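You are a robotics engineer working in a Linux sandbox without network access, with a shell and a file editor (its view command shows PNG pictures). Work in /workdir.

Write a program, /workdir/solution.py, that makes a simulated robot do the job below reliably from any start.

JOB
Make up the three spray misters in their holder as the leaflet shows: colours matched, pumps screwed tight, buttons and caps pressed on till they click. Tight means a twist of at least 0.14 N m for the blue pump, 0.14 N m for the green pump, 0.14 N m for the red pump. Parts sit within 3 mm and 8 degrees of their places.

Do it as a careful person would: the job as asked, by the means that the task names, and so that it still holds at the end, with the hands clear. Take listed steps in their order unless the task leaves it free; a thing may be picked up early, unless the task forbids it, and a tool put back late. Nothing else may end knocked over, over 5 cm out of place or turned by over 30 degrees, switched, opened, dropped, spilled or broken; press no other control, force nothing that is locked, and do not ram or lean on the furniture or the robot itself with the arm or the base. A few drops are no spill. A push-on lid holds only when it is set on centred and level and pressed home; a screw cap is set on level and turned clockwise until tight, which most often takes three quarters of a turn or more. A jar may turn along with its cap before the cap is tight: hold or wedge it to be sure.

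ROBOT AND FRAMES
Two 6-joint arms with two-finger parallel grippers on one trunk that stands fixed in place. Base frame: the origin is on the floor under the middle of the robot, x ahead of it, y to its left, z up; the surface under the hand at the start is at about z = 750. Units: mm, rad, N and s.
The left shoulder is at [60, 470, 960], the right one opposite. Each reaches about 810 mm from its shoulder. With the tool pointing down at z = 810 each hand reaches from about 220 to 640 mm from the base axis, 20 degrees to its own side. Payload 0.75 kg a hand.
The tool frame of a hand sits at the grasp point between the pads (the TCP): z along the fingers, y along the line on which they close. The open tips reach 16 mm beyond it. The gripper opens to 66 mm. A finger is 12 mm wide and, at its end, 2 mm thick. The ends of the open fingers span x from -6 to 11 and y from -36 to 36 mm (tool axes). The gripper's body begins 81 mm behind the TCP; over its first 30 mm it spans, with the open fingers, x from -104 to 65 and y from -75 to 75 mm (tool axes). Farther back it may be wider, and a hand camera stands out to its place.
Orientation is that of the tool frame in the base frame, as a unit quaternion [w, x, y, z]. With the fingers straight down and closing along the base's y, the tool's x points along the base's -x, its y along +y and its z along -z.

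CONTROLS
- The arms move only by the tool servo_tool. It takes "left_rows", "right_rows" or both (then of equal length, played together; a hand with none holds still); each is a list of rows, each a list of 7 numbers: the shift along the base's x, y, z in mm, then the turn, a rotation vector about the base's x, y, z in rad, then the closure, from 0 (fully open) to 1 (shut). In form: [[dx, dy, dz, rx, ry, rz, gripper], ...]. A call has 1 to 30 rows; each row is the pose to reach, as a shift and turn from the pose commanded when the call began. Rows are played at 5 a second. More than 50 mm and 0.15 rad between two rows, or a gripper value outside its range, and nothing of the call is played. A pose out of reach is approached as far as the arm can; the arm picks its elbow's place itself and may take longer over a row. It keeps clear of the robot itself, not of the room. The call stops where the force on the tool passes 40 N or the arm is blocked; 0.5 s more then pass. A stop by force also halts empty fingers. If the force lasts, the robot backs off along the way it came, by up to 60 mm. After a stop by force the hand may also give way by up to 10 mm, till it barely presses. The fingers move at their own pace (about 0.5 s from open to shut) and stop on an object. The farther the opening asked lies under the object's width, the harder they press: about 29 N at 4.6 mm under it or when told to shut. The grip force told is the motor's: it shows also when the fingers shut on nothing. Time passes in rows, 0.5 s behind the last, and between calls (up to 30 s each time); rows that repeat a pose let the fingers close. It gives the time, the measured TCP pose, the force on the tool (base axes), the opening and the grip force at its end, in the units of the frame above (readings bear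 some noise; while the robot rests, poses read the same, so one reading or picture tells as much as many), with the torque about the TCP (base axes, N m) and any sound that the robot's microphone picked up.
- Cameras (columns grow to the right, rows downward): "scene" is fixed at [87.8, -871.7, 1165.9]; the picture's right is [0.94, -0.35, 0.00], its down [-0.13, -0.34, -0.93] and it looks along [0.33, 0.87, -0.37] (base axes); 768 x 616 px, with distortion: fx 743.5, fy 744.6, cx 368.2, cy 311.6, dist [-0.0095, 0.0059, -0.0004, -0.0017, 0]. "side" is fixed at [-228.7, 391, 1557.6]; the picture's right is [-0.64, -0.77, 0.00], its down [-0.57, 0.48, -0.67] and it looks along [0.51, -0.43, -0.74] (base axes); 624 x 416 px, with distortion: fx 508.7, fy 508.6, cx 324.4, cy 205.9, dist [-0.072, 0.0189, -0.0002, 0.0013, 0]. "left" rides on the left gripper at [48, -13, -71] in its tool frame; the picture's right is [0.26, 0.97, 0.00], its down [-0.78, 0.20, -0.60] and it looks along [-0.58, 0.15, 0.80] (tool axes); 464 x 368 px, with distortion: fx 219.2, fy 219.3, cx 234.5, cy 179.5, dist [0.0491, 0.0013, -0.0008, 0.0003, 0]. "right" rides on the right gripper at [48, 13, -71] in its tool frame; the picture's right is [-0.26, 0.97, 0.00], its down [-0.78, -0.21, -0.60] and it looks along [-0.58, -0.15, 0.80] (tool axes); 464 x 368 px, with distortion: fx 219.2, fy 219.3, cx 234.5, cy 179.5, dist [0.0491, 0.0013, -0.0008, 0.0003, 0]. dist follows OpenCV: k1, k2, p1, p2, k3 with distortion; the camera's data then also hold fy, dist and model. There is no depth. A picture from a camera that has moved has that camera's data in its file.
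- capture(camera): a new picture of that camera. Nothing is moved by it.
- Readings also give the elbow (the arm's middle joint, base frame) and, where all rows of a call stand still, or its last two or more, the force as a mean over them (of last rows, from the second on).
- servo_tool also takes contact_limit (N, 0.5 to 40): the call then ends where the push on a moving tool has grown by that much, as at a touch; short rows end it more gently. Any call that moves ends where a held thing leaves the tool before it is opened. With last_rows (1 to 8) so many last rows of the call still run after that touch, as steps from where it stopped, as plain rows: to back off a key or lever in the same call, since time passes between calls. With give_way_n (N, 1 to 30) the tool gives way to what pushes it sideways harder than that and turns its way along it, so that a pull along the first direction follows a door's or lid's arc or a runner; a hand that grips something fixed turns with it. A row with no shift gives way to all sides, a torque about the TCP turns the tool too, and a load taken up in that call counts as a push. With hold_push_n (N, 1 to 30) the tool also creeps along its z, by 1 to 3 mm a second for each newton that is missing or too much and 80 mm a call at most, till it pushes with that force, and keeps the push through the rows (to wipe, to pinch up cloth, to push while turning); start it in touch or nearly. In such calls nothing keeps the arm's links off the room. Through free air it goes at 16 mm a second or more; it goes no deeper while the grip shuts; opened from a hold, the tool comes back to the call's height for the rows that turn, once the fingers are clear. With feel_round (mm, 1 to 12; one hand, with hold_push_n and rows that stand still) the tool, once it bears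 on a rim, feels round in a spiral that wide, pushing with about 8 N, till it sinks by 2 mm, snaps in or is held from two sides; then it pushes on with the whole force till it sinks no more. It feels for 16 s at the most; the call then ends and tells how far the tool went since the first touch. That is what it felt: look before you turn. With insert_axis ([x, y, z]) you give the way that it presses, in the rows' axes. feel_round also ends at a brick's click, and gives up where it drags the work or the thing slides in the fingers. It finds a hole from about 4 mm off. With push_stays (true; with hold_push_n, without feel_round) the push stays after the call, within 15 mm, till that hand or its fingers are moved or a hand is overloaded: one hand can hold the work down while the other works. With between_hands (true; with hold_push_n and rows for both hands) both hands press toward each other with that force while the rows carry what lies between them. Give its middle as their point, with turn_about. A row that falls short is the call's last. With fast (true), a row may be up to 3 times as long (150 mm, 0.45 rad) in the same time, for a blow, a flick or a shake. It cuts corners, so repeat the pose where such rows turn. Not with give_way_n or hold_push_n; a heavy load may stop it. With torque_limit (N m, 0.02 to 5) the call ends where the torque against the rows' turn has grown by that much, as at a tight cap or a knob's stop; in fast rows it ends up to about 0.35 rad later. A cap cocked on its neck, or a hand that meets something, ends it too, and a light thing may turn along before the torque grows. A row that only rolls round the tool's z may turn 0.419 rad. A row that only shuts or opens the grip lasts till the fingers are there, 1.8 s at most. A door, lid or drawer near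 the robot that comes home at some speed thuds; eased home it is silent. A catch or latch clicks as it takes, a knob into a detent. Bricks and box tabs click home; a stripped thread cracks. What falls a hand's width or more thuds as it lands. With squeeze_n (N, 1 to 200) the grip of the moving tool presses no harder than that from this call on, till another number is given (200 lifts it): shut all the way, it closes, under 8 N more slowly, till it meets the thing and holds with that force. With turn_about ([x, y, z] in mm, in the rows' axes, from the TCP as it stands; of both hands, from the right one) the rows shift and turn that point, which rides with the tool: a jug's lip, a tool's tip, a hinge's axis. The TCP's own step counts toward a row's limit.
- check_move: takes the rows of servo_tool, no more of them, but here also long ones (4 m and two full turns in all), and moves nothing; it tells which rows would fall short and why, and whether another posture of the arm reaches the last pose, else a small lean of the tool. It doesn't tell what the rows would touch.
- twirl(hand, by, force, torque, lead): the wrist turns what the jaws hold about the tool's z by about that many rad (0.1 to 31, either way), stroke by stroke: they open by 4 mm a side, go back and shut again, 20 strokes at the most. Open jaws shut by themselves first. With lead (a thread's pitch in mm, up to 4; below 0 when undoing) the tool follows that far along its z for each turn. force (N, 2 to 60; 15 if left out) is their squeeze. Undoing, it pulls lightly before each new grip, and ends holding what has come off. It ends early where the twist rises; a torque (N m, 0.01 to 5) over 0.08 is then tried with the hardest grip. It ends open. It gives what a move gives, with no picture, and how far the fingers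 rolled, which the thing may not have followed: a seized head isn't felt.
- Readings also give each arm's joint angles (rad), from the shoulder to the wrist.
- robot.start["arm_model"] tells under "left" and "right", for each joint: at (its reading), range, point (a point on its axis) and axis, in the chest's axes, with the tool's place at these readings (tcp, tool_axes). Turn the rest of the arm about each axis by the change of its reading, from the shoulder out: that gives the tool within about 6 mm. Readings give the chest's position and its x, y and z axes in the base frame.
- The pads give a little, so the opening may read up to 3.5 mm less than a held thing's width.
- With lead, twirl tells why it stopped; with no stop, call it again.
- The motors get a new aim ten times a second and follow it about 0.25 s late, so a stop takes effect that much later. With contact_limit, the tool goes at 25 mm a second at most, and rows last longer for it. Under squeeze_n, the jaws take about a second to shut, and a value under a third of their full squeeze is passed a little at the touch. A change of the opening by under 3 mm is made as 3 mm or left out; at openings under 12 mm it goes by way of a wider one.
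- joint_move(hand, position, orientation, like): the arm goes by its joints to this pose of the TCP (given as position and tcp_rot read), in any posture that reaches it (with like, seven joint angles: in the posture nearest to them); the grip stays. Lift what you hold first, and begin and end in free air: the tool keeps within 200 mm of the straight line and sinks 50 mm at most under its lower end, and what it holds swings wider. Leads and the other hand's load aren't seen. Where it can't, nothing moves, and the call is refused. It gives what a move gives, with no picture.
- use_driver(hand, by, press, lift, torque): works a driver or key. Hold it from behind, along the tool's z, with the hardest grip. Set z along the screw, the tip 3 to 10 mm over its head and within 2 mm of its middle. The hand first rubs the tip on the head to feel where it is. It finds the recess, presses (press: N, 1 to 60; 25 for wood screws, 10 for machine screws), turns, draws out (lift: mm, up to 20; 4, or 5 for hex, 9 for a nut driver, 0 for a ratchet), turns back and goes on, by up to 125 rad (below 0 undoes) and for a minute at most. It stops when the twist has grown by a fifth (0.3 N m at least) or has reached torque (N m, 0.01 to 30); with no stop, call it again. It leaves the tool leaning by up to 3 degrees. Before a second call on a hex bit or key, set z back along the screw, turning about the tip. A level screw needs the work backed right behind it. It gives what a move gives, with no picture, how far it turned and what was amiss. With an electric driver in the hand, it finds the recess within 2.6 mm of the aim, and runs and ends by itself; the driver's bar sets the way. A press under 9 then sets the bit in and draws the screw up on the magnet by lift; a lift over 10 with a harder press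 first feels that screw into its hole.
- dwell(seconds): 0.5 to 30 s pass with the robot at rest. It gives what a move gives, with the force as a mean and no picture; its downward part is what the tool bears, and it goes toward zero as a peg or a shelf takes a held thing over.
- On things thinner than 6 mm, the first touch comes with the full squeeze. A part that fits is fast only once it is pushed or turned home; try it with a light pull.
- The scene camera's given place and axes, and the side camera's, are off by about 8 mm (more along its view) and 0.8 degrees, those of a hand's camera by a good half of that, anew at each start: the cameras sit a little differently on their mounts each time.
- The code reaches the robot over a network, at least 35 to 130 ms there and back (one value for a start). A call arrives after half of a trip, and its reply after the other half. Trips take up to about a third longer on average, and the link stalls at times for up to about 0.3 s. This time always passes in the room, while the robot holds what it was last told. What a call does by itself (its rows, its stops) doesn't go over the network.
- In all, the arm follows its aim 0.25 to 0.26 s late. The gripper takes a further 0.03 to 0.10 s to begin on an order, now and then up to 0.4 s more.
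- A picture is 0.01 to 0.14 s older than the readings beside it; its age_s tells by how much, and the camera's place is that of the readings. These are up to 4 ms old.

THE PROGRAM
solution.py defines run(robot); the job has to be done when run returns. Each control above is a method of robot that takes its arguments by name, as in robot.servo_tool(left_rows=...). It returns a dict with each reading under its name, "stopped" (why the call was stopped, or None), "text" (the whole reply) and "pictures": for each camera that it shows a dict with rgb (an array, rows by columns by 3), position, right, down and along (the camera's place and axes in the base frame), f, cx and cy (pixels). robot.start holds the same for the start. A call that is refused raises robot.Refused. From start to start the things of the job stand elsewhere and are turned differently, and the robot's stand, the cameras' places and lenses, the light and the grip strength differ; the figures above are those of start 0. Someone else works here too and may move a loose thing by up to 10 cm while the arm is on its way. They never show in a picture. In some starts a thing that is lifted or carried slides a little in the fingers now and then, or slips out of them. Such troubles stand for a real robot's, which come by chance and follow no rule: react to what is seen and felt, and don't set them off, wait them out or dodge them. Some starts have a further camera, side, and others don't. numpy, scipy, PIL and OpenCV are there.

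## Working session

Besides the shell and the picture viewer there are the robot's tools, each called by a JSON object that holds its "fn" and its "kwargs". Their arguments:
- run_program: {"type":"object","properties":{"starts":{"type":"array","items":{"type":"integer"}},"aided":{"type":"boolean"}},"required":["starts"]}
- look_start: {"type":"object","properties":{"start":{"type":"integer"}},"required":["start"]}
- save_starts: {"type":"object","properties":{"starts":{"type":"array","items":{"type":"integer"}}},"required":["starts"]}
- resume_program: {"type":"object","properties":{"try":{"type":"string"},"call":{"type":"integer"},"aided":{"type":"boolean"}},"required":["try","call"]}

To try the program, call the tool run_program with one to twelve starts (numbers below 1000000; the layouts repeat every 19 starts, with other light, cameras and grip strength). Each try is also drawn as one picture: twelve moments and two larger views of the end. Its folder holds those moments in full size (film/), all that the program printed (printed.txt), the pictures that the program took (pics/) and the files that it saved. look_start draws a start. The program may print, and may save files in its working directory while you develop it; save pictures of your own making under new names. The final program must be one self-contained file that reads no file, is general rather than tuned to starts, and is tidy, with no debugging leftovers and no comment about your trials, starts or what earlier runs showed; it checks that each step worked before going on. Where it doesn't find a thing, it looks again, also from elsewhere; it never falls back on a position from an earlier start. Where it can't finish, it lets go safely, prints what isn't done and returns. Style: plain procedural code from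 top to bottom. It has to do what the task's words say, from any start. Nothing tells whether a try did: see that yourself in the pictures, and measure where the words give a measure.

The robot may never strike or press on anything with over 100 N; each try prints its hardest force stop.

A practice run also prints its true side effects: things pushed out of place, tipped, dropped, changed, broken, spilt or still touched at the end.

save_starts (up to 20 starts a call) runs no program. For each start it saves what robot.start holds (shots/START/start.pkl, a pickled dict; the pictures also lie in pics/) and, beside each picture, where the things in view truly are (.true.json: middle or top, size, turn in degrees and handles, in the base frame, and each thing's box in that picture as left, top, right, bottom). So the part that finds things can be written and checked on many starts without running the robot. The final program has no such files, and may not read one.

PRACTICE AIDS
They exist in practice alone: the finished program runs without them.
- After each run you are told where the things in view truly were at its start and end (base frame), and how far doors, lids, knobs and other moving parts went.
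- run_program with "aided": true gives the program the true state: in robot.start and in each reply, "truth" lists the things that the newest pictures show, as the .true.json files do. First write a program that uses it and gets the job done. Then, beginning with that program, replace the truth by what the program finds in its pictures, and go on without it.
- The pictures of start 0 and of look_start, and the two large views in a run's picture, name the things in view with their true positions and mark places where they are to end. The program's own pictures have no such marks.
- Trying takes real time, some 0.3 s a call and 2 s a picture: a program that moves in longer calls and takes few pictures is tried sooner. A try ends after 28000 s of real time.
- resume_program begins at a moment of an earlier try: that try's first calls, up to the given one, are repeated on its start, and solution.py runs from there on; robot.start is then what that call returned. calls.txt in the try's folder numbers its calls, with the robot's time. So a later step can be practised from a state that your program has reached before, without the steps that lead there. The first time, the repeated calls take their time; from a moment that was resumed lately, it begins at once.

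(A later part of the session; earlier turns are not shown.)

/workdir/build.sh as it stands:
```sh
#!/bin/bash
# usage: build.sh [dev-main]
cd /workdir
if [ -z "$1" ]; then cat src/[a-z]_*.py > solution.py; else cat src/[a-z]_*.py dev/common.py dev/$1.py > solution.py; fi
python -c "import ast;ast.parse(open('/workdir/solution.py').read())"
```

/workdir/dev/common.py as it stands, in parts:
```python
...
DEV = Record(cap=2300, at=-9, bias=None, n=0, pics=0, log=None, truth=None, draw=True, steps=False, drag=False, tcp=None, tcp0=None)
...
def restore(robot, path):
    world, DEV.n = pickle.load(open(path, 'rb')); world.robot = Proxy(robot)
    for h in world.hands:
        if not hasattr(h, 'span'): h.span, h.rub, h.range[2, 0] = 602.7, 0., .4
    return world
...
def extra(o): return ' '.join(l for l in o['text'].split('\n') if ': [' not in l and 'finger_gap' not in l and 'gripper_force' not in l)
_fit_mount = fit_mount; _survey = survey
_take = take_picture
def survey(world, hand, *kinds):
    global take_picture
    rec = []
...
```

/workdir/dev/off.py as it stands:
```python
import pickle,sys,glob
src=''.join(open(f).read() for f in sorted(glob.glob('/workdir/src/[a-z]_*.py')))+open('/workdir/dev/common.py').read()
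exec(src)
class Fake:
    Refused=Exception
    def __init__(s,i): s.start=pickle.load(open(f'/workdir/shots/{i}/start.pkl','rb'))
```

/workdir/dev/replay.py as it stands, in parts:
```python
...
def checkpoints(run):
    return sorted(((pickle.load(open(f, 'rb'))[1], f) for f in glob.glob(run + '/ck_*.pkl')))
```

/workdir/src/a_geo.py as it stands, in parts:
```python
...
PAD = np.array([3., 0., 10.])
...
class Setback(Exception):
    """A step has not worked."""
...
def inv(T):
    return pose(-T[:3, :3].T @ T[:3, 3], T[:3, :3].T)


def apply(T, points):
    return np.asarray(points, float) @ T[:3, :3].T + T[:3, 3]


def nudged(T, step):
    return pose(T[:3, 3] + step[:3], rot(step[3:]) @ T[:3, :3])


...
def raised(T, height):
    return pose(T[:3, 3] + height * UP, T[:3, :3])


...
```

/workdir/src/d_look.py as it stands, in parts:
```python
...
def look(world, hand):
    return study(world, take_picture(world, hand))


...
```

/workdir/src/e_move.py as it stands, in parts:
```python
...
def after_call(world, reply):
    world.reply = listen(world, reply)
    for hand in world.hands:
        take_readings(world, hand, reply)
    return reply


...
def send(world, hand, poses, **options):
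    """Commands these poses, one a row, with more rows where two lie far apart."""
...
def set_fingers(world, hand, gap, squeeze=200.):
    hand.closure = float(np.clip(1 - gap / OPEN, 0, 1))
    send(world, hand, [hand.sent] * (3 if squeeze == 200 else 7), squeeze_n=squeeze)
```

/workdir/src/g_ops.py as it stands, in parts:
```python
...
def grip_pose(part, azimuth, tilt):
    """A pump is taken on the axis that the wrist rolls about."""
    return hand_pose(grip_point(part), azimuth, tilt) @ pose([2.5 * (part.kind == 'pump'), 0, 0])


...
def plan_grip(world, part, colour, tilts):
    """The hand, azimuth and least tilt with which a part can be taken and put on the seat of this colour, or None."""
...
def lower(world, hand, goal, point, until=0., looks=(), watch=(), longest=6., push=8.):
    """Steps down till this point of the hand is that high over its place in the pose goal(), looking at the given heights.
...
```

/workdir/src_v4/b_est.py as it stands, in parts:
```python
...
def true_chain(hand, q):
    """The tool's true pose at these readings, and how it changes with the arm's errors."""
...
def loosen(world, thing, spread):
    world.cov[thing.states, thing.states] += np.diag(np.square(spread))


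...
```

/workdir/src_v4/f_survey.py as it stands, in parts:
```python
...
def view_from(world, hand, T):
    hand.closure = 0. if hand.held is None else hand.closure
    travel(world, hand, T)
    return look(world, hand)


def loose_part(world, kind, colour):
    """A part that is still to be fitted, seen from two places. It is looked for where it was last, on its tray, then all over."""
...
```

View /tmp/m.png

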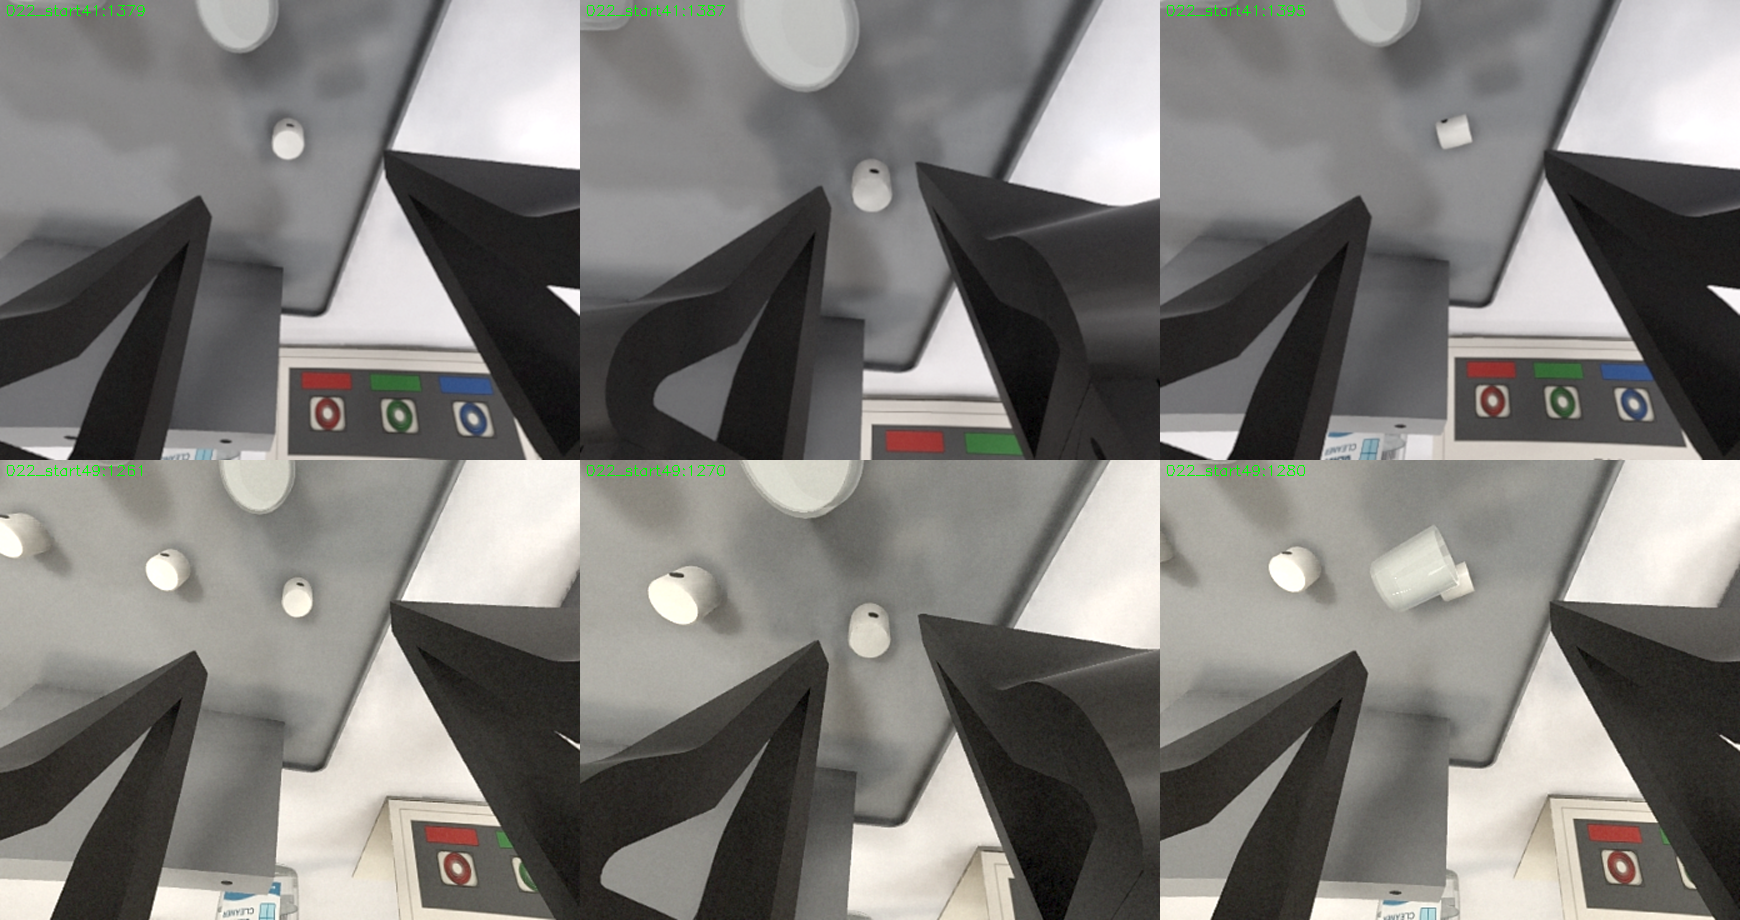

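```bash
cd /workdir; cat > /tmp/rk.py <<'E'
exec(open('/workdir/dev/replay.py').read())
import pickle
for run in sorted(glob.glob('/workdir/runs/022_*')):
    M=pickle.load(open(run+'/moves.pkl','rb'))
    cks=checkpoints(run)
    log=open(run+'/log.txt').read()
    for i,(n,hn,caller,k,q0,c0,q1,c1,F,sag,held) in enumerate(M):
        if caller=='set_fingers' and held is None and M[i-1][2]=='step':
            ck=[c for c in cks if c[0]<=n]
            if not ck: continue
            name=os.path.basename(ck[-1][1])
            if not any(x in name for x in ('button','cap','pump')): continue
            w,_=pickle.load(open(ck[-1][1],'rb'))
            h=[h for h in w.hands if h.name==hn][0]
            T=true_chain(h,q0)[0]
            if T[2,3]>830: continue
            r=[t for t in w.things if t.kind=='rack'][0]
            ends=apply(inv(T)@r.T,[[-85,0,95],[85,0,95]])
            print(run[-7:],name[3:-4],n,hn,'z',round(T[2,3]),'tilt',round(np.degrees(np.arccos(-T[2,2]))),ends.round().ravel(),'F',np.linalg.norm(F).round(),'STOP' if f'[{n}] STOPPED' in log else '')
E
python /tmp/rk.py | grep button
```

```text
start39 button0 1060 right z 776 tilt 0 [-116.   49.  -72.  -78. -117.  -73.] F 3.0 
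start39 button1 1096 right z 775 tilt 0 [ -91.  -50.  -73.    8. -188.  -74.] F 6.0 
start39 button2 1137 right z 776 tilt 0 [-114.  127.  -71. -100.  -42.  -72.] F 4.0 
start41 button0 1306 right z 776 tilt 0 [-120.   44.  -73.  -72. -119.  -73.] F 5.0 
start41 button1 1347 right z 776 tilt 0 [-123.  120.  -72.  -97.  -48.  -72.] F 6.0 
start41 button2 1390 right z 776 tilt 1 [ -99.  -28.  -74.  -31. -184.  -72.] F 2.0 STOP
start42 button2 987 right z 777 tilt 0 [  12. -192.  -72.  -89.  -55.  -72.] F 4.0 
start42 button1 1025 right z 776 tilt 0 [ -43. -138.  -72. -125.   11.  -72.] F 2.0 
start42 button0 1065 right z 777 tilt 0 [-100.  -47.  -71. -115.  122.  -71.] F 2.0 
start43 button2 1016 right z 776 tilt 1 [-108.   67.  -72.  -97. -103.  -72.] F 7.0 
start43 button1 1060 right z 776 tilt 0 [ -82.  149.  -72. -106.  -19.  -72.] F 1.0 
start43 button0 1100 right z 776 tilt 0 [-102.  -16.  -73.  -55. -180.  -73.] F 3.0 
start44 button2 988 right z 777 tilt 0 [ -27. -189.  -72.  -97.  -34.  -71.] F 8.0 
start44 button1 1032 right z 777 tilt 0 [ -75. -122.  -72. -118.   42.  -72.] F 8.0 
start44 button0 1071 right z 777 tilt 1 [-102.  -46.  -73. -115.  123.  -74.] F 9.0 
start47 button2 1895 right z 777 tilt 16 [-111.  -56.  -43.   -8. -188.  -74.] F 3.0 
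start47 button1 1950 right z 775 tilt 1 [-131.   10.  -75.  -44. -136.  -75.] F 2.0 
start47 button0 1992 right z 777 tilt 0 [-147.   91.  -73.  -89.  -69.  -72.] F 5.0 
start49 button2 1275 right z 775 tilt 0 [ -95.  -32.  -73.  -20. -184.  -73.] F 2.0 STOP
start49 button2 1302 right z 783 tilt 0 [-125.   73.  -66.  -88.  -93.  -66.] F 1.0 
start49 button1 1332 right z 793 tilt 2 [-86. 170. -53. -90.  -0. -53.] F 13.0 
start49 button1 1342 right z 791 tilt 1 [-80. 172. -56. -87.   2. -55.] F 9.0 
start49 button1 1357 right z 777 tilt 0 [-85. 171. -72. -93.   1. -71.] F 2.0 
start49 button0 1426 right z 798 tilt 1 [ -64.   40.  -52.  -52. -130.  -52.] F 1.0 
start50 button0 1145 right z 776 tilt 9 [-111.   75.  -56. -115.  -95.  -56.] F 2.0 
start50 button1 1179 right z 775 tilt 0 [ -88.  -51.  -73.   11. -189.  -73.] F 3.0 
start50 button2 1219 right z 775 tilt 0 [-140.   87.  -75.  -79.  -71.  -75.] F 3.0 
start54 button2 1055 right z 776 tilt 0 [-113.   59.  -73.  -90. -110.  -73.] F 2.0 
start54 button1 1097 right z 776 tilt 1 [-104.  -22.  -71.  -49. -183.  -71.] F 4.0 
start54 button0 1161 right z 776 tilt 0 [ -92.  145.  -73. -108.  -24.  -72.] F 3.0 
start55 button2 1196 right z 776 tilt 9 [-139.    5.  -52.  -45. -135.  -67.] F 2.0 
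start55 button1 1230 right z 778 tilt 1 [-124.  120.  -69.  -98.  -48.  -70.] F 2.0 
start55 button0 1277 right z 776 tilt 0 [ -86.  -59.  -73.   28. -184.  -72.] F 3.0 
start65 button2 1351 right z 776 tilt 7 [-152. -203.  -54.  -93.  -44.  -62.] F 5.0 
start65 button1 1395 right z 775 tilt 0 [-214.  -78.  -72. -102.   50.  -73.] F 7.0 
start65 button0 1434 right z 776 tilt 0 [-223.   11.  -74.  -95.  123.  -74.] F 4.0 
```

```bash
cd /workdir; ls shots | head -30; python - <<'E'
import json,glob
f=sorted(glob.glob('shots/*/pics/*scene.true.json')+glob.glob('shots/*/*scene*.true.json'))
print(f[:3])
j=json.load(open(f[0]))
for t in (j['things'] if isinstance(j,dict) else j): print(t)
E
```

```text
0
1
10
11
12
13
14
15
16
17
18
2
3
4
5
6
7
8
9
['shots/0/pics/000_scene.true.json', 'shots/1/pics/000_scene.true.json', 'shots/10/pics/000_scene.true.json']
{'name': 'bottle holder', 'centre': [334.0, -25.0, 767.0], 'size': [310.0, 100.0, 34.0], 'yaw': -71.0, 'tilt': 0, 'foot_top_z': [750.0, 784.0], 'box': [227, 313, 436, 439]}
{'name': 'blue bottle', 'centre': [417.0, 226.0, 814.0], 'size': [48.0, 38.0, 120.0], 'yaw': -85.0, 'tilt': 0, 'foot_top_z': [754.0, 874.0], 'box': [312, 231, 343, 311]}
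{'name': 'blue neck ring', 'centre': [322.0, 308.0, 758.0], 'size': [36.0, 36.0, 9.0], 'yaw': -93.0, 'tilt': 0, 'foot_top_z': [754.0, 763.0], 'box': [248, 287, 269, 300]}
{'name': 'dip tube', 'centre': [437.0, -297.0, 818.0], 'size': [23.0, 23.0, 115.0], 'yaw': -89.0, 'tilt': 0, 'foot_top_z': [760.0, 875.0], 'box': [496, 359, 520, 391]}
{'name': 'green bottle', 'centre': [426.0, 378.0, 814.0], 'size': [48.0, 38.0, 120.0], 'yaw': -99.0, 'tilt': 0, 'foot_top_z': [754.0, 874.0], 'box': [294, 210, 313, 281]}
{'name': 'green neck ring', 'centre': [318.0, 238.0, 758.0], 'size': [36.0, 36.0, 9.0], 'yaw': -93.0, 'tilt': 0, 'foot_top_z': [754.0, 763.0], 'box': [254, 301, 276, 314]}
{'name': 'dip tube', 'centre': [439.0, -357.0, 818.0], 'size': [23.0, 23.0, 115.0], 'yaw': -89.0, 'tilt': 0, 'foot_top_z': [760.0, 875.0], 'box': [530, 385, 558, 419]}
{'name': 'red bottle', 'centre': [422.0, 302.0, 814.0], 'size': [48.0, 38.0, 120.0], 'yaw': -90.0, 'tilt': 0, 'foot_top_z': [754.0, 874.0], 'box': [302, 220, 323, 295]}
{'name': 'red neck ring', 'centre': [326.0, 378.0, 758.0], 'size': [36.0, 36.0, 9.0], 'yaw': -93.0, 'tilt': 0, 'foot_top_z': [754.0, 763.0], 'box': [242, 275, 262, 286]}
{'name': 'dip tube', 'centre': [440.0, -417.0, 818.0], 'size': [23.0, 23.0, 115.0], 'yaw': -89.0, 'tilt': 0, 'foot_top_z': [760.0, 875.0], 'box': [571, 415, 602, 452]}
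{'name': 'blue pump', 'centre': [382.0, -289.0, 772.0], 'size': [30.0, 30.0, 37.0], 'yaw': -89.0, 'tilt': 0, 'foot_top_z': [754.0, 791.0], 'box': [431, 446, 463, 488]}
{'name': 'spray button', 'centre': [334.0, -290.0, 761.0], 'size': [14.0, 14.0, 15.0], 'yaw': -89.0, 'tilt': 0, 'foot_top_z': [754.0, 769.0], 'box': [395, 472, 410, 494]}
{'name': 'dust cap', 'centre': [290.0, -313.0, 769.0], 'size': [24.0, 24.0, 30.0], 'yaw': -89.0, 'tilt': 0, 'foot_top_z': [754.0, 783.0], 'box': [356, 478, 382, 520]}
{'name': 'green pump', 'centre': [385.0, -428.0, 772.0], 'size': [30.0, 30.0, 37.0], 'yaw': -89.0, 'tilt': 0, 'foot_top_z': [754.0, 791.0], 'box': [505, 529, 544, 580]}
{'name': 'spray button', 'centre': [335.0, -350.0, 761.0], 'size': [14.0, 14.0, 15.0], 'yaw': -89.0, 'tilt': 0, 'foot_top_z': [754.0, 769.0], 'box': [422, 506, 438, 530]}
{'name': 'dust cap', 'centre': [292.0, -373.0, 769.0], 'size': [24.0, 24.0, 30.0], 'yaw': -89.0, 'tilt': 0, 'foot_top_z': [754.0, 783.0], 'box': [381, 515, 409, 561]}
```

```bash
cd /workdir; ls dev; cat > dev/m21.py <<'E'
def main(robot):
    def shot(tag):
        for cam in ('scene', 'side'):
            try:
                rgb = robot.capture(camera=cam)['pictures'][cam]['rgb']; cv2.imwrite(f'{cam}_{tag}.png', rgb[..., ::-1])
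            except Exception as e: print(cam, e)
    shot('a')
    for gap in (30, 27, 24, 21, 18, 15, 12):
        r = robot.servo_tool(right_rows=[[0, 0, 0, 0, 0, 0, 1 - gap / 66]] * 2)
        print(gap, r['right_position'], r['right_ft_force'], r['right_ft_torque'], r['right_finger_gap'], r['stopped'])
        shot(gap)
        if r['stopped']: break
E
./build.sh m21
```

```text
common.py
draw.py
ed.py
full.py
m1.py
m2.py
m20.py
m3.py
m4.py
off.py
replay.py
stats.py
t_bias.py
t_cal.py
t_cal2.py
t_drag.py
t_lay.py
t_map.py
t_off.py
```

{"fn": "resume_program", "kwargs": {"try": "022_start49", "call": 1274}}

```text
start 49: the program ran to its end; ended at 1465 s after 23 calls; force stops 0; side effects: mist button0 is still touched; picture: runs/023_start49/film.png
truly, at the start (base frame, mm): bottle holder middle [369.0, -67.0, 767.0], turned -96.0 degrees; blue bottle middle [414.0, 161.0, 814.0], turned -84.0 degrees; blue neck ring middle [316.0, 240.0, 758.0], turned -92.0 degrees; dip tube middle [442.0, -385.0, 818.0], turned -97.0 degrees; green bottle middle [418.0, 313.0, 814.0], turned -98.0 degrees; green neck ring middle [314.0, 170.0, 758.0], turned -92.0 degrees; dip tube middle [434.0, -445.0, 818.0], turned -97.0 degrees; red bottle middle [416.0, 237.0, 814.0], turned -89.0 degrees; red neck ring middle [318.0, 310.0, 758.0], turned -92.0 degrees; dip tube middle [426.0, -504.0, 818.0], turned -97.0 degrees; blue pump middle [389.0, -368.0, 772.0], turned -97.0 degrees; spray button middle [341.0, -362.0, 761.0], turned -97.0 degrees; dust cap middle [294.0, -378.0, 769.0], turned -97.0 degrees; green pump middle [370.0, -507.0, 772.0], turned -97.0 degrees; spray button middle [333.0, -422.0, 761.0], turned -97.0 degrees; dust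 cap middle [287.0, -438.0, 769.0], turned -97.0 degrees
truly, at the end (base frame, mm): bottle holder middle [327.0, -76.0, 767.0], turned -81.0 degrees; blue bottle middle [317.0, 24.0, 822.0], turned -83.0 degrees; blue neck ring middle [316.0, 24.0, 860.0], turned -110.0 degrees; green bottle middle [332.0, -75.0, 822.0], turned -84.0 degrees; green neck ring middle [332.0, -75.0, 860.0], turned -102.0 degrees; red bottle middle [347.0, -174.0, 822.0], turned -84.0 degrees; red neck ring middle [347.0, -175.0, 860.0], turned -133.0 degrees; blue pump middle [317.0, 24.0, 886.0], turned -18.0 degrees; spray button middle [340.0, -362.0, 762.0], turned -99.0 degrees; dust cap middle [294.0, -378.0, 769.0], turned -97.0 degrees; green pump middle [332.0, -75.0, 886.0], turned -35.0 degrees; spray button middle [333.0, -422.0, 761.0], turned -97.0 degrees; dust cap middle [286.0, -438.0, 769.0], turned -97.0 degrees; red pump middle [347.0, -174.0, 886.0], turned -49.0 degrees; spray button middle [325.0, -481.0, 761.0], turned -97.0 degrees; dust cap middle [279.0, -497.0, 769.0], turned -97.0 degrees
30 [341.8, -365.3, 777.3] [-0.7, 0.0, 1.1] [0.07, -0.19, 0.02] 29.9 None
27 [341.2, -364.1, 777.3] [-0.9, -0.3, 1.2] [0.0, -0.1, 0.02] 27.0 None
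24 [341.5, -365.3, 777.2] [-0.8, -0.8, -0.2] [0.05, -0.11, -0.04] 23.9 None
21 [341.0, -364.1, 777.1] [-1.5, -0.2, 1.1] [-0.03, -0.1, 0.03] 21.1 None
18 [341.4, -365.1, 777.1] [-1.1, -0.2, 0.0] [0.0, -0.07, -0.02] 17.9 None
15 [341.2, -364.3, 777.1] [-0.5, -0.2, 1.2] [0.02, -0.14, 0.07] 15.1 None
12 [341.3, -365.3, 777.0] [-0.9, 0.4, 1.1] [0.09, -0.08, -0.05] 14.0 None
calls 0 real 18
```

```bash
cd /workdir/runs/023_start49; ls; python - <<'E'
import cv2,numpy as np
ims=[cv2.imread(f'scene_{t}.png') for t in ('a',24,12)]
print(ims[0].shape)
ims=[cv2.resize(i[280:616,380:768],None,fx=1.6,fy=1.6,interpolation=cv2.INTER_CUBIC) for i in ims]
cv2.imwrite('/tmp/m.png',np.hstack(ims))
E
```

```text
calls.txt
film
film.png
log.txt
pics
printed.txt
scene_12.png
scene_15.png
scene_18.png
scene_21.png
scene_24.png
scene_27.png
scene_30.png
scene_a.png
side_12.png
side_15.png
side_18.png
side_21.png
side_24.png
side_27.png
side_30.png
side_a.png
solution.py
(616, 768, 3)
```

View /tmp/m.png

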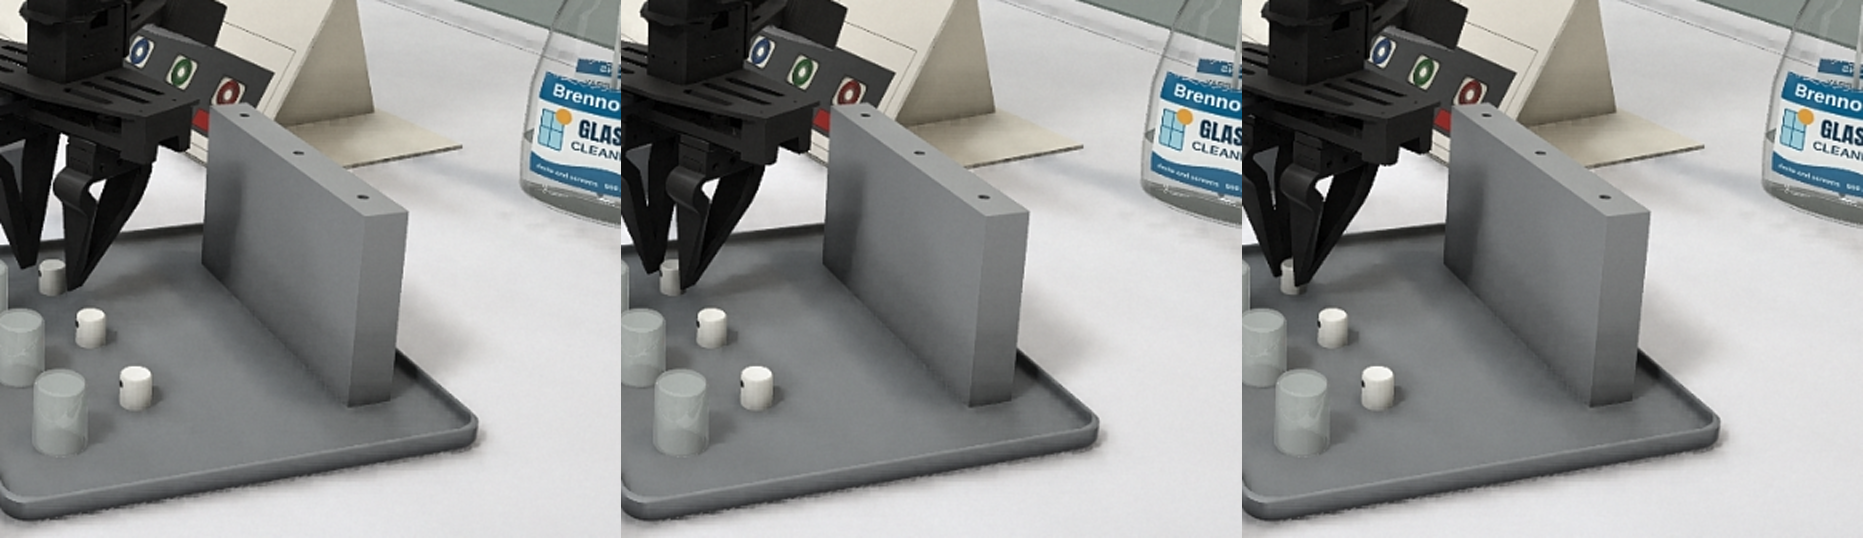

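```bash
cd /workdir; cat > dev/m21.py <<'E'
def main(robot):
    def shot(tag):
        for cam in ('scene',):
            rgb = robot.capture(camera=cam)['pictures'][cam]['rgb']; cv2.imwrite(f'{cam}_{tag}.png', rgb[..., ::-1])
    def show(tag, r): print(tag, r['right_position'], r['right_ft_force'], r['right_ft_torque'], r['right_finger_gap'], r['right_joint angles'], r['stopped'])
    show('start', robot.start)
    for k in range(4):
        show('rest', robot.servo_tool(right_rows=[[0, 0, 0, 0, 0, 0, 1 - 33.6 / 66]] * 2))
    r = robot.servo_tool(right_rows=[[0, 0, 0, 0, 0, 0, 1]] * 3, squeeze_n=200)
    show('shut', r); print(extra(r))
    shot('b')
E
./build.sh m21
```

```text
(no output)
```

{"fn": "resume_program", "kwargs": {"try": "022_start49", "call": 1274}}

```text
start 49: the program ran to its end; ended at 1462 s after 6 calls; force stops 0; side effects: mist button0 is still touched; picture: runs/024_start49/film.png
truly, at the start (base frame, mm): bottle holder middle [369.0, -67.0, 767.0], turned -96.0 degrees; blue bottle middle [414.0, 161.0, 814.0], turned -84.0 degrees; blue neck ring middle [316.0, 240.0, 758.0], turned -92.0 degrees; dip tube middle [442.0, -385.0, 818.0], turned -97.0 degrees; green bottle middle [418.0, 313.0, 814.0], turned -98.0 degrees; green neck ring middle [314.0, 170.0, 758.0], turned -92.0 degrees; dip tube middle [434.0, -445.0, 818.0], turned -97.0 degrees; red bottle middle [416.0, 237.0, 814.0], turned -89.0 degrees; red neck ring middle [318.0, 310.0, 758.0], turned -92.0 degrees; dip tube middle [426.0, -504.0, 818.0], turned -97.0 degrees; blue pump middle [389.0, -368.0, 772.0], turned -97.0 degrees; spray button middle [341.0, -362.0, 761.0], turned -97.0 degrees; dust cap middle [294.0, -378.0, 769.0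], turned -97.0 degrees; green pump middle [370.0, -507.0, 772.0], turned -97.0 degrees; spray button middle [333.0, -422.0, 761.0], turned -97.0 degrees; dust cap middle [287.0, -438.0, 769.0], turned -97.0 degrees
truly, at the end (base frame, mm): bottle holder middle [327.0, -76.0, 767.0], turned -81.0 degrees; blue bottle middle [317.0, 24.0, 822.0], turned -83.0 degrees; blue neck ring middle [316.0, 24.0, 860.0], turned -110.0 degrees; green bottle middle [332.0, -75.0, 822.0], turned -84.0 degrees; green neck ring middle [332.0, -75.0, 860.0], turned -102.0 degrees; red bottle middle [347.0, -174.0, 822.0], turned -84.0 degrees; red neck ring middle [347.0, -175.0, 860.0], turned -133.0 degrees; blue pump middle [317.0, 24.0, 886.0], turned -18.0 degrees; spray button middle [340.0, -362.0, 762.0], turned -97.0 degrees; dust cap middle [294.0, -378.0, 769.0], turned -97.0 degrees; green pump middle [332.0, -75.0, 886.0], turned -35.0 degrees; spray button middle [333.0, -422.0, 761.0], turned -97.0 degrees; dust cap middle [286.0, -438.0, 769.0], turned -97.0 degrees; red pump middle [347.0, -174.0, 886.0], turned -49.0 degrees; spray button middle [325.0, -481.0, 761.0], turned -97.0 degrees; dust cap middle [279.0, -497.0, 769.0], turned -97.0 degrees
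start [342.2, -365.1, 777.7] [0.6, 0.8, 3.0] [-0.07, 0.16, 0.03] 34.1 [0.354, 0.297, 0.0, 2.271, 0.007, 0.607, 0.014] None
rest [342.0, -365.2, 777.6] [1.8, 0.0, 2.1] [-0.07, 0.18, 0.04] 34.1 [0.354, 0.297, 0.0, 2.271, 0.007, 0.607, 0.014] None
rest [341.9, -365.2, 777.5] [2.9, 0.7, 2.4] [-0.07, 0.15, 0.06] 34.1 [0.354, 0.297, 0.0, 2.272, 0.007, 0.606, 0.014] None
rest [341.7, -365.2, 777.4] [0.6, 0.1, 2.3] [-0.04, 0.15, 0.03] 34.1 [0.354, 0.297, 0.0, 2.272, 0.007, 0.606, 0.014] None
rest [341.4, -365.2, 777.5] [0.7, 0.1, 1.0] [-0.03, 0.14, 0.07] 34.1 [0.354, 0.298, 0.0, 2.272, 0.007, 0.606, 0.014] None
shut [340.5, -365.9, 777.3] [-3.3, -2.3, 1.6] [0.03, -0.19, 0.0] 13.3 [0.353, 0.298, 0.0, 2.272, 0.007, 0.613, 0.016] None
t: 1462.0
calls 0 real 5
```

```bash
cd /workdir; cat > dev/m21.py <<'E'
def main(robot):
    def shot(tag):
        for cam in ('scene',):
            rgb = robot.capture(camera=cam)['pictures'][cam]['rgb']; cv2.imwrite(f'{cam}_{tag}.png', rgb[..., ::-1])
    def show(tag, r): print(tag, r['right_position'], r['right_ft_force'], r['right_ft_torque'], r['right_finger_gap'], r['right_joint angles'], r['stopped'])
    r = robot.servo_tool(right_rows=[[0, 0, 0, 0, 0, 0, 1]] * 3, squeeze_n=200)
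    show('shut', r); print(extra(r))
    shot('b')
E
./build.sh m21
```

```text
(no output)
```

{"fn": "resume_program", "kwargs": {"try": "022_start49", "call": 1274}}

```text
start 49: the program ran to its end; ended at 1458 s after 2 calls; force stops 1, the hardest at 49 N; side effects: none; picture: runs/025_start49/film.png
truly, at the start (base frame, mm): bottle holder middle [369.0, -67.0, 767.0], turned -96.0 degrees; blue bottle middle [414.0, 161.0, 814.0], turned -84.0 degrees; blue neck ring middle [316.0, 240.0, 758.0], turned -92.0 degrees; dip tube middle [442.0, -385.0, 818.0], turned -97.0 degrees; green bottle middle [418.0, 313.0, 814.0], turned -98.0 degrees; green neck ring middle [314.0, 170.0, 758.0], turned -92.0 degrees; dip tube middle [434.0, -445.0, 818.0], turned -97.0 degrees; red bottle middle [416.0, 237.0, 814.0], turned -89.0 degrees; red neck ring middle [318.0, 310.0, 758.0], turned -92.0 degrees; dip tube middle [426.0, -504.0, 818.0], turned -97.0 degrees; blue pump middle [389.0, -368.0, 772.0], turned -97.0 degrees; spray button middle [341.0, -362.0, 761.0], turned -97.0 degrees; dust cap middle [294.0, -378.0, 769.0], turned -97.0 degrees; green pump middle [370.0, -507.0, 772.0], turned -97.0 degrees; spray button middle [333.0, -422.0, 761.0], turned -97.0 degrees; dust cap middle [287.0, -438.0, 769.0], turned -97.0 degrees
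truly, at the end (base frame, mm): bottle holder middle [327.0, -76.0, 767.0], turned -81.0 degrees; blue bottle middle [317.0, 24.0, 822.0], turned -83.0 degrees; blue neck ring middle [316.0, 24.0, 860.0], turned -110.0 degrees; green bottle middle [332.0, -75.0, 822.0], turned -84.0 degrees; green neck ring middle [332.0, -75.0, 860.0], turned -102.0 degrees; red bottle middle [347.0, -174.0, 822.0], turned -84.0 degrees; red neck ring middle [347.0, -175.0, 860.0], turned -133.0 degrees; blue pump middle [317.0, 24.0, 886.0], turned -18.0 degrees; spray button middle [343.0, -361.0, 758.0], turned -154.0 degrees; dust cap middle [314.0, -385.0, 772.0], turned -162.0 degrees; green pump middle [332.0, -75.0, 886.0], turned -35.0 degrees; spray button middle [341.0, -429.0, 766.0], turned -93.0 degrees; dust cap middle [296.0, -446.0, 775.0], turned -105.0 degrees; red pump middle [347.0, -174.0, 886.0], turned -49.0 degrees; spray button middle [334.0, -487.0, 766.0], turned -103.0 degrees; dust cap middle [316.0, -496.0, 771.0], turned -134.0 degrees
shut [343.9, -359.4, 782.6] [1.5, 1.7, 1.5] [-0.03, 0.12, -0.01] 11.7 [0.37, 0.281, 0.0, 2.272, 0.005, 0.602, 0.021] stopped in row 1 (right hand): the force on the tool passed its limit at 49 N (the readings are from after the stop); the commanded pose is now the measured one
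t: 1457.7 heard: thud stops so far: 1, the hardest at 49 N stopped in row 1 (right hand): the force on the tool passed its limit at 49 N (the readings are from after the stop); the commanded pose is now the measured one
calls 0 real 2
```

```bash
cd /workdir/runs/025_start49; python - <<'E'
import cv2,numpy as np
ims=[cv2.imread('../023_start49/scene_a.png'),cv2.imread('scene_b.png')]
ims=[cv2.resize(i[250:616,330:768],None,fx=2,fy=2,interpolation=cv2.INTER_CUBIC) for i in ims]
cv2.imwrite('/tmp/m.png',np.hstack(ims))
E
```

```text
(no output)
```

View /tmp/m.png

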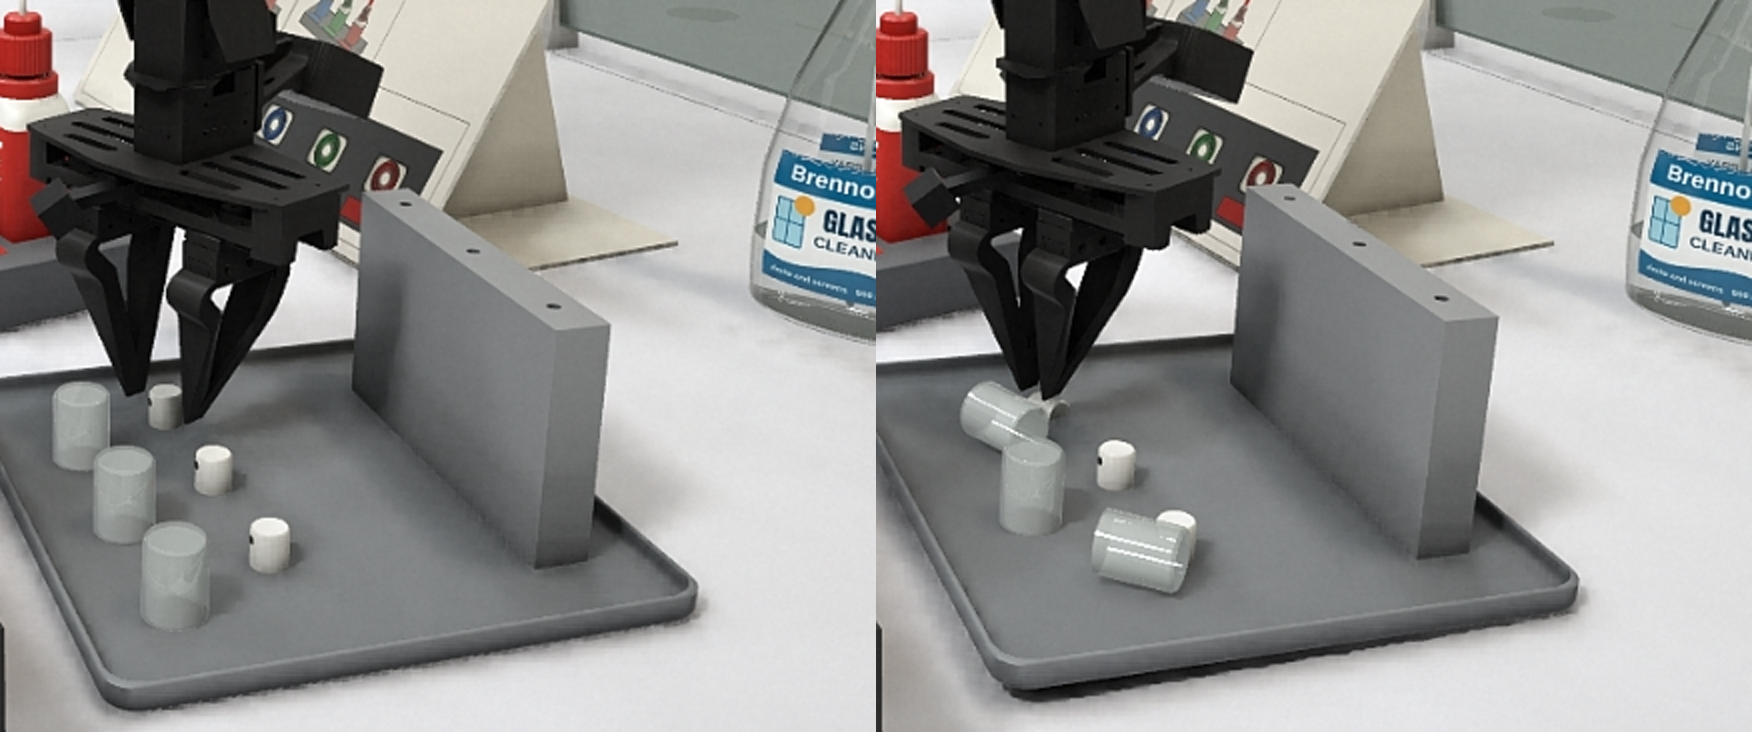

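```bash
cd /workdir; cat > dev/m21.py <<'E'
METHOD = 'fast'
def main(robot):
    rng = np.random.default_rng(1); at = np.zeros(3); out = []
    def rows(*gaps, d=(0, 0, 0)): return [[*d, 0, 0, 0, 1 - g / 66] for g in gaps]
    for k in range(120):
        new = rng.uniform(-1, 1, 3) * [1.5, 2.5, 1.5] * (k > 0 or METHOD == 'fast'); d = (new - at).tolist(); at = new
        if k or METHOD == 'fast': robot.servo_tool(right_rows=rows(33.6, 33.6, d=d), squeeze_n=200)
        if METHOD == 'fast': r = robot.servo_tool(right_rows=rows(0, 0, 0), squeeze_n=200)
        if METHOD == 'soft':
            r = robot.servo_tool(right_rows=rows(*[0] * 7), squeeze_n=7)
            if not r['stopped']: r = robot.servo_tool(right_rows=rows(0, 0, 0), squeeze_n=200)
        if METHOD == 'ramp': r = robot.servo_tool(right_rows=rows(22, 18.5, 15.2, 12, 8.8, 0, 0), squeeze_n=200)
        out.append(r['right_finger_gap'])
        if r['stopped'] or 'thud' in r['text'] or r['right_finger_gap'] < 9:
            print('EVENT', k, new, extra(r)); break
        robot.servo_tool(right_rows=rows(33.6, 33.6, 33.6))
    print(len(out), np.array(out))
E
./build.sh m21
```

```text
(no output)
```

{"fn": "resume_program", "kwargs": {"try": "022_start49", "call": 1274}}

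```text
start 49: the program ran to its end; ended at 1543 s after 68 calls; force stops 0; side effects: none; picture: runs/026_start49/film.png
truly, at the start (base frame, mm): bottle holder middle [369.0, -67.0, 767.0], turned -96.0 degrees; blue bottle middle [414.0, 161.0, 814.0], turned -84.0 degrees; blue neck ring middle [316.0, 240.0, 758.0], turned -92.0 degrees; dip tube middle [442.0, -385.0, 818.0], turned -97.0 degrees; green bottle middle [418.0, 313.0, 814.0], turned -98.0 degrees; green neck ring middle [314.0, 170.0, 758.0], turned -92.0 degrees; dip tube middle [434.0, -445.0, 818.0], turned -97.0 degrees; red bottle middle [416.0, 237.0, 814.0], turned -89.0 degrees; red neck ring middle [318.0, 310.0, 758.0], turned -92.0 degrees; dip tube middle [426.0, -504.0, 818.0], turned -97.0 degrees; blue pump middle [389.0, -368.0, 772.0], turned -97.0 degrees; spray button middle [341.0, -362.0, 761.0], turned -97.0 degrees; dust cap middle [294.0, -378.0, 769.0], turned -97.0 degrees; green pump middle [370.0, -507.0, 772.0], turned -97.0 degrees; spray button middle [333.0, -422.0, 761.0], turned -97.0 degrees; dust cap middle [287.0, -438.0, 769.0], turned -97.0 degrees
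truly, at the end (base frame, mm): bottle holder middle [327.0, -76.0, 767.0], turned -81.0 degrees; blue bottle middle [317.0, 24.0, 822.0], turned -83.0 degrees; blue neck ring middle [316.0, 24.0, 860.0], turned -110.0 degrees; green bottle middle [332.0, -75.0, 822.0], turned -84.0 degrees; green neck ring middle [332.0, -75.0, 860.0], turned -102.0 degrees; red bottle middle [347.0, -174.0, 822.0], turned -84.0 degrees; red neck ring middle [347.0, -175.0, 860.0], turned -133.0 degrees; blue pump middle [317.0, 24.0, 886.0], turned -18.0 degrees; spray button middle [396.0, -355.0, 761.0], turned 106.0 degrees; dust cap middle [294.0, -378.0, 769.0], turned -97.0 degrees; green pump middle [332.0, -75.0, 886.0], turned -35.0 degrees; spray button middle [333.0, -422.0, 761.0], turned -97.0 degrees; dust cap middle [286.0, -438.0, 769.0], turned -97.0 degrees; red pump middle [347.0, -174.0, 886.0], turned -49.0 degrees; spray button middle [325.0, -481.0, 761.0], turned -97.0 degrees; dust cap middle [279.0, -497.0, 769.0], turned -97.0 degrees
EVENT 22 [-0.9  0.7  0.9] t: 1542.5
23 [13.5 13.8 13.5 13.  13.  13.  13.  13.  13.  13.  13.  13.  12.7 12.7 12.7 12.7 12.7 12.7 12.7 12.7 12.7 13.   0. ]
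calls 0 real 58
```

```bash
cd /workdir; cat > dev/m22.py <<'E'
METHOD = 'fast'
def main(robot):
    world = restore(robot, '/workdir/runs/022_start49/ck_button2.pkl'); DEV.draw = False
    after_call(world, robot.start)
    hand = world.hands[1]; rng = np.random.default_rng(SEED)
    part = loose_part(world, 'button', 2)
    hand, azimuth, tilt = plan_grip(world, part, 2, (0,))
    out = []
    view_from(world, hand, raised(grip_pose(part, azimuth, tilt), 45))
    hand.closure = 1 - 33.6 / 66
    for k in range(130):
        off = rng.uniform(-1, 1, 3) * [1.5, 1., 1.]
        goal = lambda: nudged(grip_pose(part, azimuth, tilt), np.r_[off, 0, 0, 0])
        try:
            lower(world, hand, goal, PAD, looks=[26] if k == 0 else [], longest=8.)
            if METHOD == 'soft': set_fingers(world, hand, 0, 7.)
            set_fingers(world, hand, 0)
            out.append(hand.gap)
            if 'thud' in world.reply['text'] or hand.gap < 9: raise Setback('lost')
        except Setback as s:
            print('EVENT', k, off, s); break
        hand.closure = 1 - 33.6 / 66
        send(world, hand, [hand.sent] * 2 + [raised(hand.sent, 11)])
        loosen(world, part, [1, 1, 0, 0, 0, 0]); look(world, hand)
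    print(len(out), np.array(out))
SEED = 1
E
./build.sh m22
```

```text
(no output)
```

{"fn": "resume_program", "kwargs": {"try": "022_start49", "call": 1259}}

```text
start 49: the program ran to its end; ended at 1464 s after 22 calls; force stops 1, the hardest at 49 N; side effects: mist button0 is still touched; picture: runs/027_start49/film.png
truly, at the start (base frame, mm): bottle holder middle [369.0, -67.0, 767.0], turned -96.0 degrees; blue bottle middle [414.0, 161.0, 814.0], turned -84.0 degrees; blue neck ring middle [316.0, 240.0, 758.0], turned -92.0 degrees; dip tube middle [442.0, -385.0, 818.0], turned -97.0 degrees; green bottle middle [418.0, 313.0, 814.0], turned -98.0 degrees; green neck ring middle [314.0, 170.0, 758.0], turned -92.0 degrees; dip tube middle [434.0, -445.0, 818.0], turned -97.0 degrees; red bottle middle [416.0, 237.0, 814.0], turned -89.0 degrees; red neck ring middle [318.0, 310.0, 758.0], turned -92.0 degrees; dip tube middle [426.0, -504.0, 818.0], turned -97.0 degrees; blue pump middle [389.0, -368.0, 772.0], turned -97.0 degrees; spray button middle [341.0, -362.0, 761.0], turned -97.0 degrees; dust cap middle [294.0, -378.0, 769.0], turned -97.0 degrees; green pump middle [370.0, -507.0, 772.0], turned -97.0 degrees; spray button middle [333.0, -422.0, 761.0], turned -97.0 degrees; dust cap middle [287.0, -438.0, 769.0], turned -97.0 degrees
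truly, at the end (base frame, mm): bottle holder middle [327.0, -76.0, 767.0], turned -81.0 degrees; blue bottle middle [317.0, 24.0, 822.0], turned -83.0 degrees; blue neck ring middle [316.0, 24.0, 860.0], turned -110.0 degrees; dip tube middle [316.0, 24.0, 827.0], turned -48.0 degrees; green bottle middle [332.0, -75.0, 822.0], turned -84.0 degrees; green neck ring middle [332.0, -75.0, 860.0], turned -102.0 degrees; dip tube middle [332.0, -74.0, 827.0], turned -46.0 degrees; red bottle middle [347.0, -174.0, 822.0], turned -84.0 degrees; red neck ring middle [347.0, -175.0, 860.0], turned -133.0 degrees; dip tube middle [347.0, -175.0, 827.0], turned -46.0 degrees; blue pump middle [317.0, 24.0, 886.0], turned -18.0 degrees; spray button middle [342.0, -360.0, 764.0], turned -72.0 degrees; dust cap middle [294.0, -378.0, 769.0], turned -97.0 degrees; green pump middle [332.0, -75.0, 886.0], turned -35.0 degrees; spray button middle [333.0, -422.0, 761.0], turned -97.0 degrees; dust cap middle [286.0, -438.0, 769.0], turned -97.0 degrees
EVENT 1 [ 1.3 -0.4 -0.2] stopped in row 1 (right hand): the force on the tool passed its limit at 49 N (the readings are from after the stop); the commanded pose is now the measured one
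1 [13.5]
calls 1281 real 19
```

```bash
cd /workdir; sed -i "s/^METHOD = 'fast'/METHOD = 'soft'/" dev/m22.py; ./build.sh m22
```

```text
(no output)
```

{"fn": "resume_program", "kwargs": {"try": "022_start49", "call": 1259}}

```text
start 49: the program ran to its end; ended at 2543 s after 919 calls; force stops 0; side effects: mist tray b is still touched; picture: runs/028_start49/film.png
truly, at the start (base frame, mm): bottle holder middle [369.0, -67.0, 767.0], turned -96.0 degrees; blue bottle middle [414.0, 161.0, 814.0], turned -84.0 degrees; blue neck ring middle [316.0, 240.0, 758.0], turned -92.0 degrees; dip tube middle [442.0, -385.0, 818.0], turned -97.0 degrees; green bottle middle [418.0, 313.0, 814.0], turned -98.0 degrees; green neck ring middle [314.0, 170.0, 758.0], turned -92.0 degrees; dip tube middle [434.0, -445.0, 818.0], turned -97.0 degrees; red bottle middle [416.0, 237.0, 814.0], turned -89.0 degrees; red neck ring middle [318.0, 310.0, 758.0], turned -92.0 degrees; dip tube middle [426.0, -504.0, 818.0], turned -97.0 degrees; blue pump middle [389.0, -368.0, 772.0], turned -97.0 degrees; spray button middle [341.0, -362.0, 761.0], turned -97.0 degrees; dust cap middle [294.0, -378.0, 769.0], turned -97.0 degrees; green pump middle [370.0, -507.0, 772.0], turned -97.0 degrees; spray button middle [333.0, -422.0, 761.0], turned -97.0 degrees; dust cap middle [287.0, -438.0, 769.0], turned -97.0 degrees
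truly, at the end (base frame, mm): bottle holder middle [327.0, -76.0, 767.0], turned -81.0 degrees; blue bottle middle [317.0, 24.0, 822.0], turned -83.0 degrees; blue neck ring middle [316.0, 24.0, 860.0], turned -110.0 degrees; green bottle middle [332.0, -75.0, 822.0], turned -84.0 degrees; green neck ring middle [332.0, -75.0, 860.0], turned -102.0 degrees; red bottle middle [347.0, -174.0, 822.0], turned -84.0 degrees; red neck ring middle [347.0, -175.0, 860.0], turned -133.0 degrees; blue pump middle [317.0, 24.0, 886.0], turned -18.0 degrees; spray button middle [306.0, -326.0, 761.0], turned -128.0 degrees; dust cap middle [290.0, -383.0, 769.0], turned -96.0 degrees; green pump middle [332.0, -75.0, 886.0], turned -35.0 degrees; spray button middle [330.0, -425.0, 761.0], turned -96.0 degrees; dust cap middle [284.0, -443.0, 769.0], turned -96.0 degrees; red pump middle [347.0, -174.0, 886.0], turned -49.0 degrees; spray button middle [325.0, -485.0, 761.0], turned -96.0 degrees; dust cap middle [278.0, -502.0, 769.0], turned -96.0 degrees
EVENT 87 [ 1.2 -0.4 -1. ] lost
88 [13.  13.  13.  12.5 13.  12.7 12.5 12.5 12.5 12.5 12.5 12.5 12.5 12.5 12.5 12.5 12.7 12.5 12.5 12.5 12.5 12.5 12.5 12.5 13.  12.5 13.  12.5 12.5 13.  12.5 12.5 12.5 13.  12.5 13.  13.  13.  13.  12.5 12.5 13.  12.5
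 13.  12.5 12.5 12.5 13.  12.5 13.  12.5 12.5 12.5 12.5 12.5 12.5 12.5 12.5 13.  12.5 13.  13.  12.5 12.5 13.  12.5 12.5 13.  12.5 13.  13.  12.5 12.5 12.5 13.  13.  13.  12.5 12.5 12.5 13.  12.5 12.5 12.7 13.3 12.7
 12.5  7.8]
calls 2178 real 816
```

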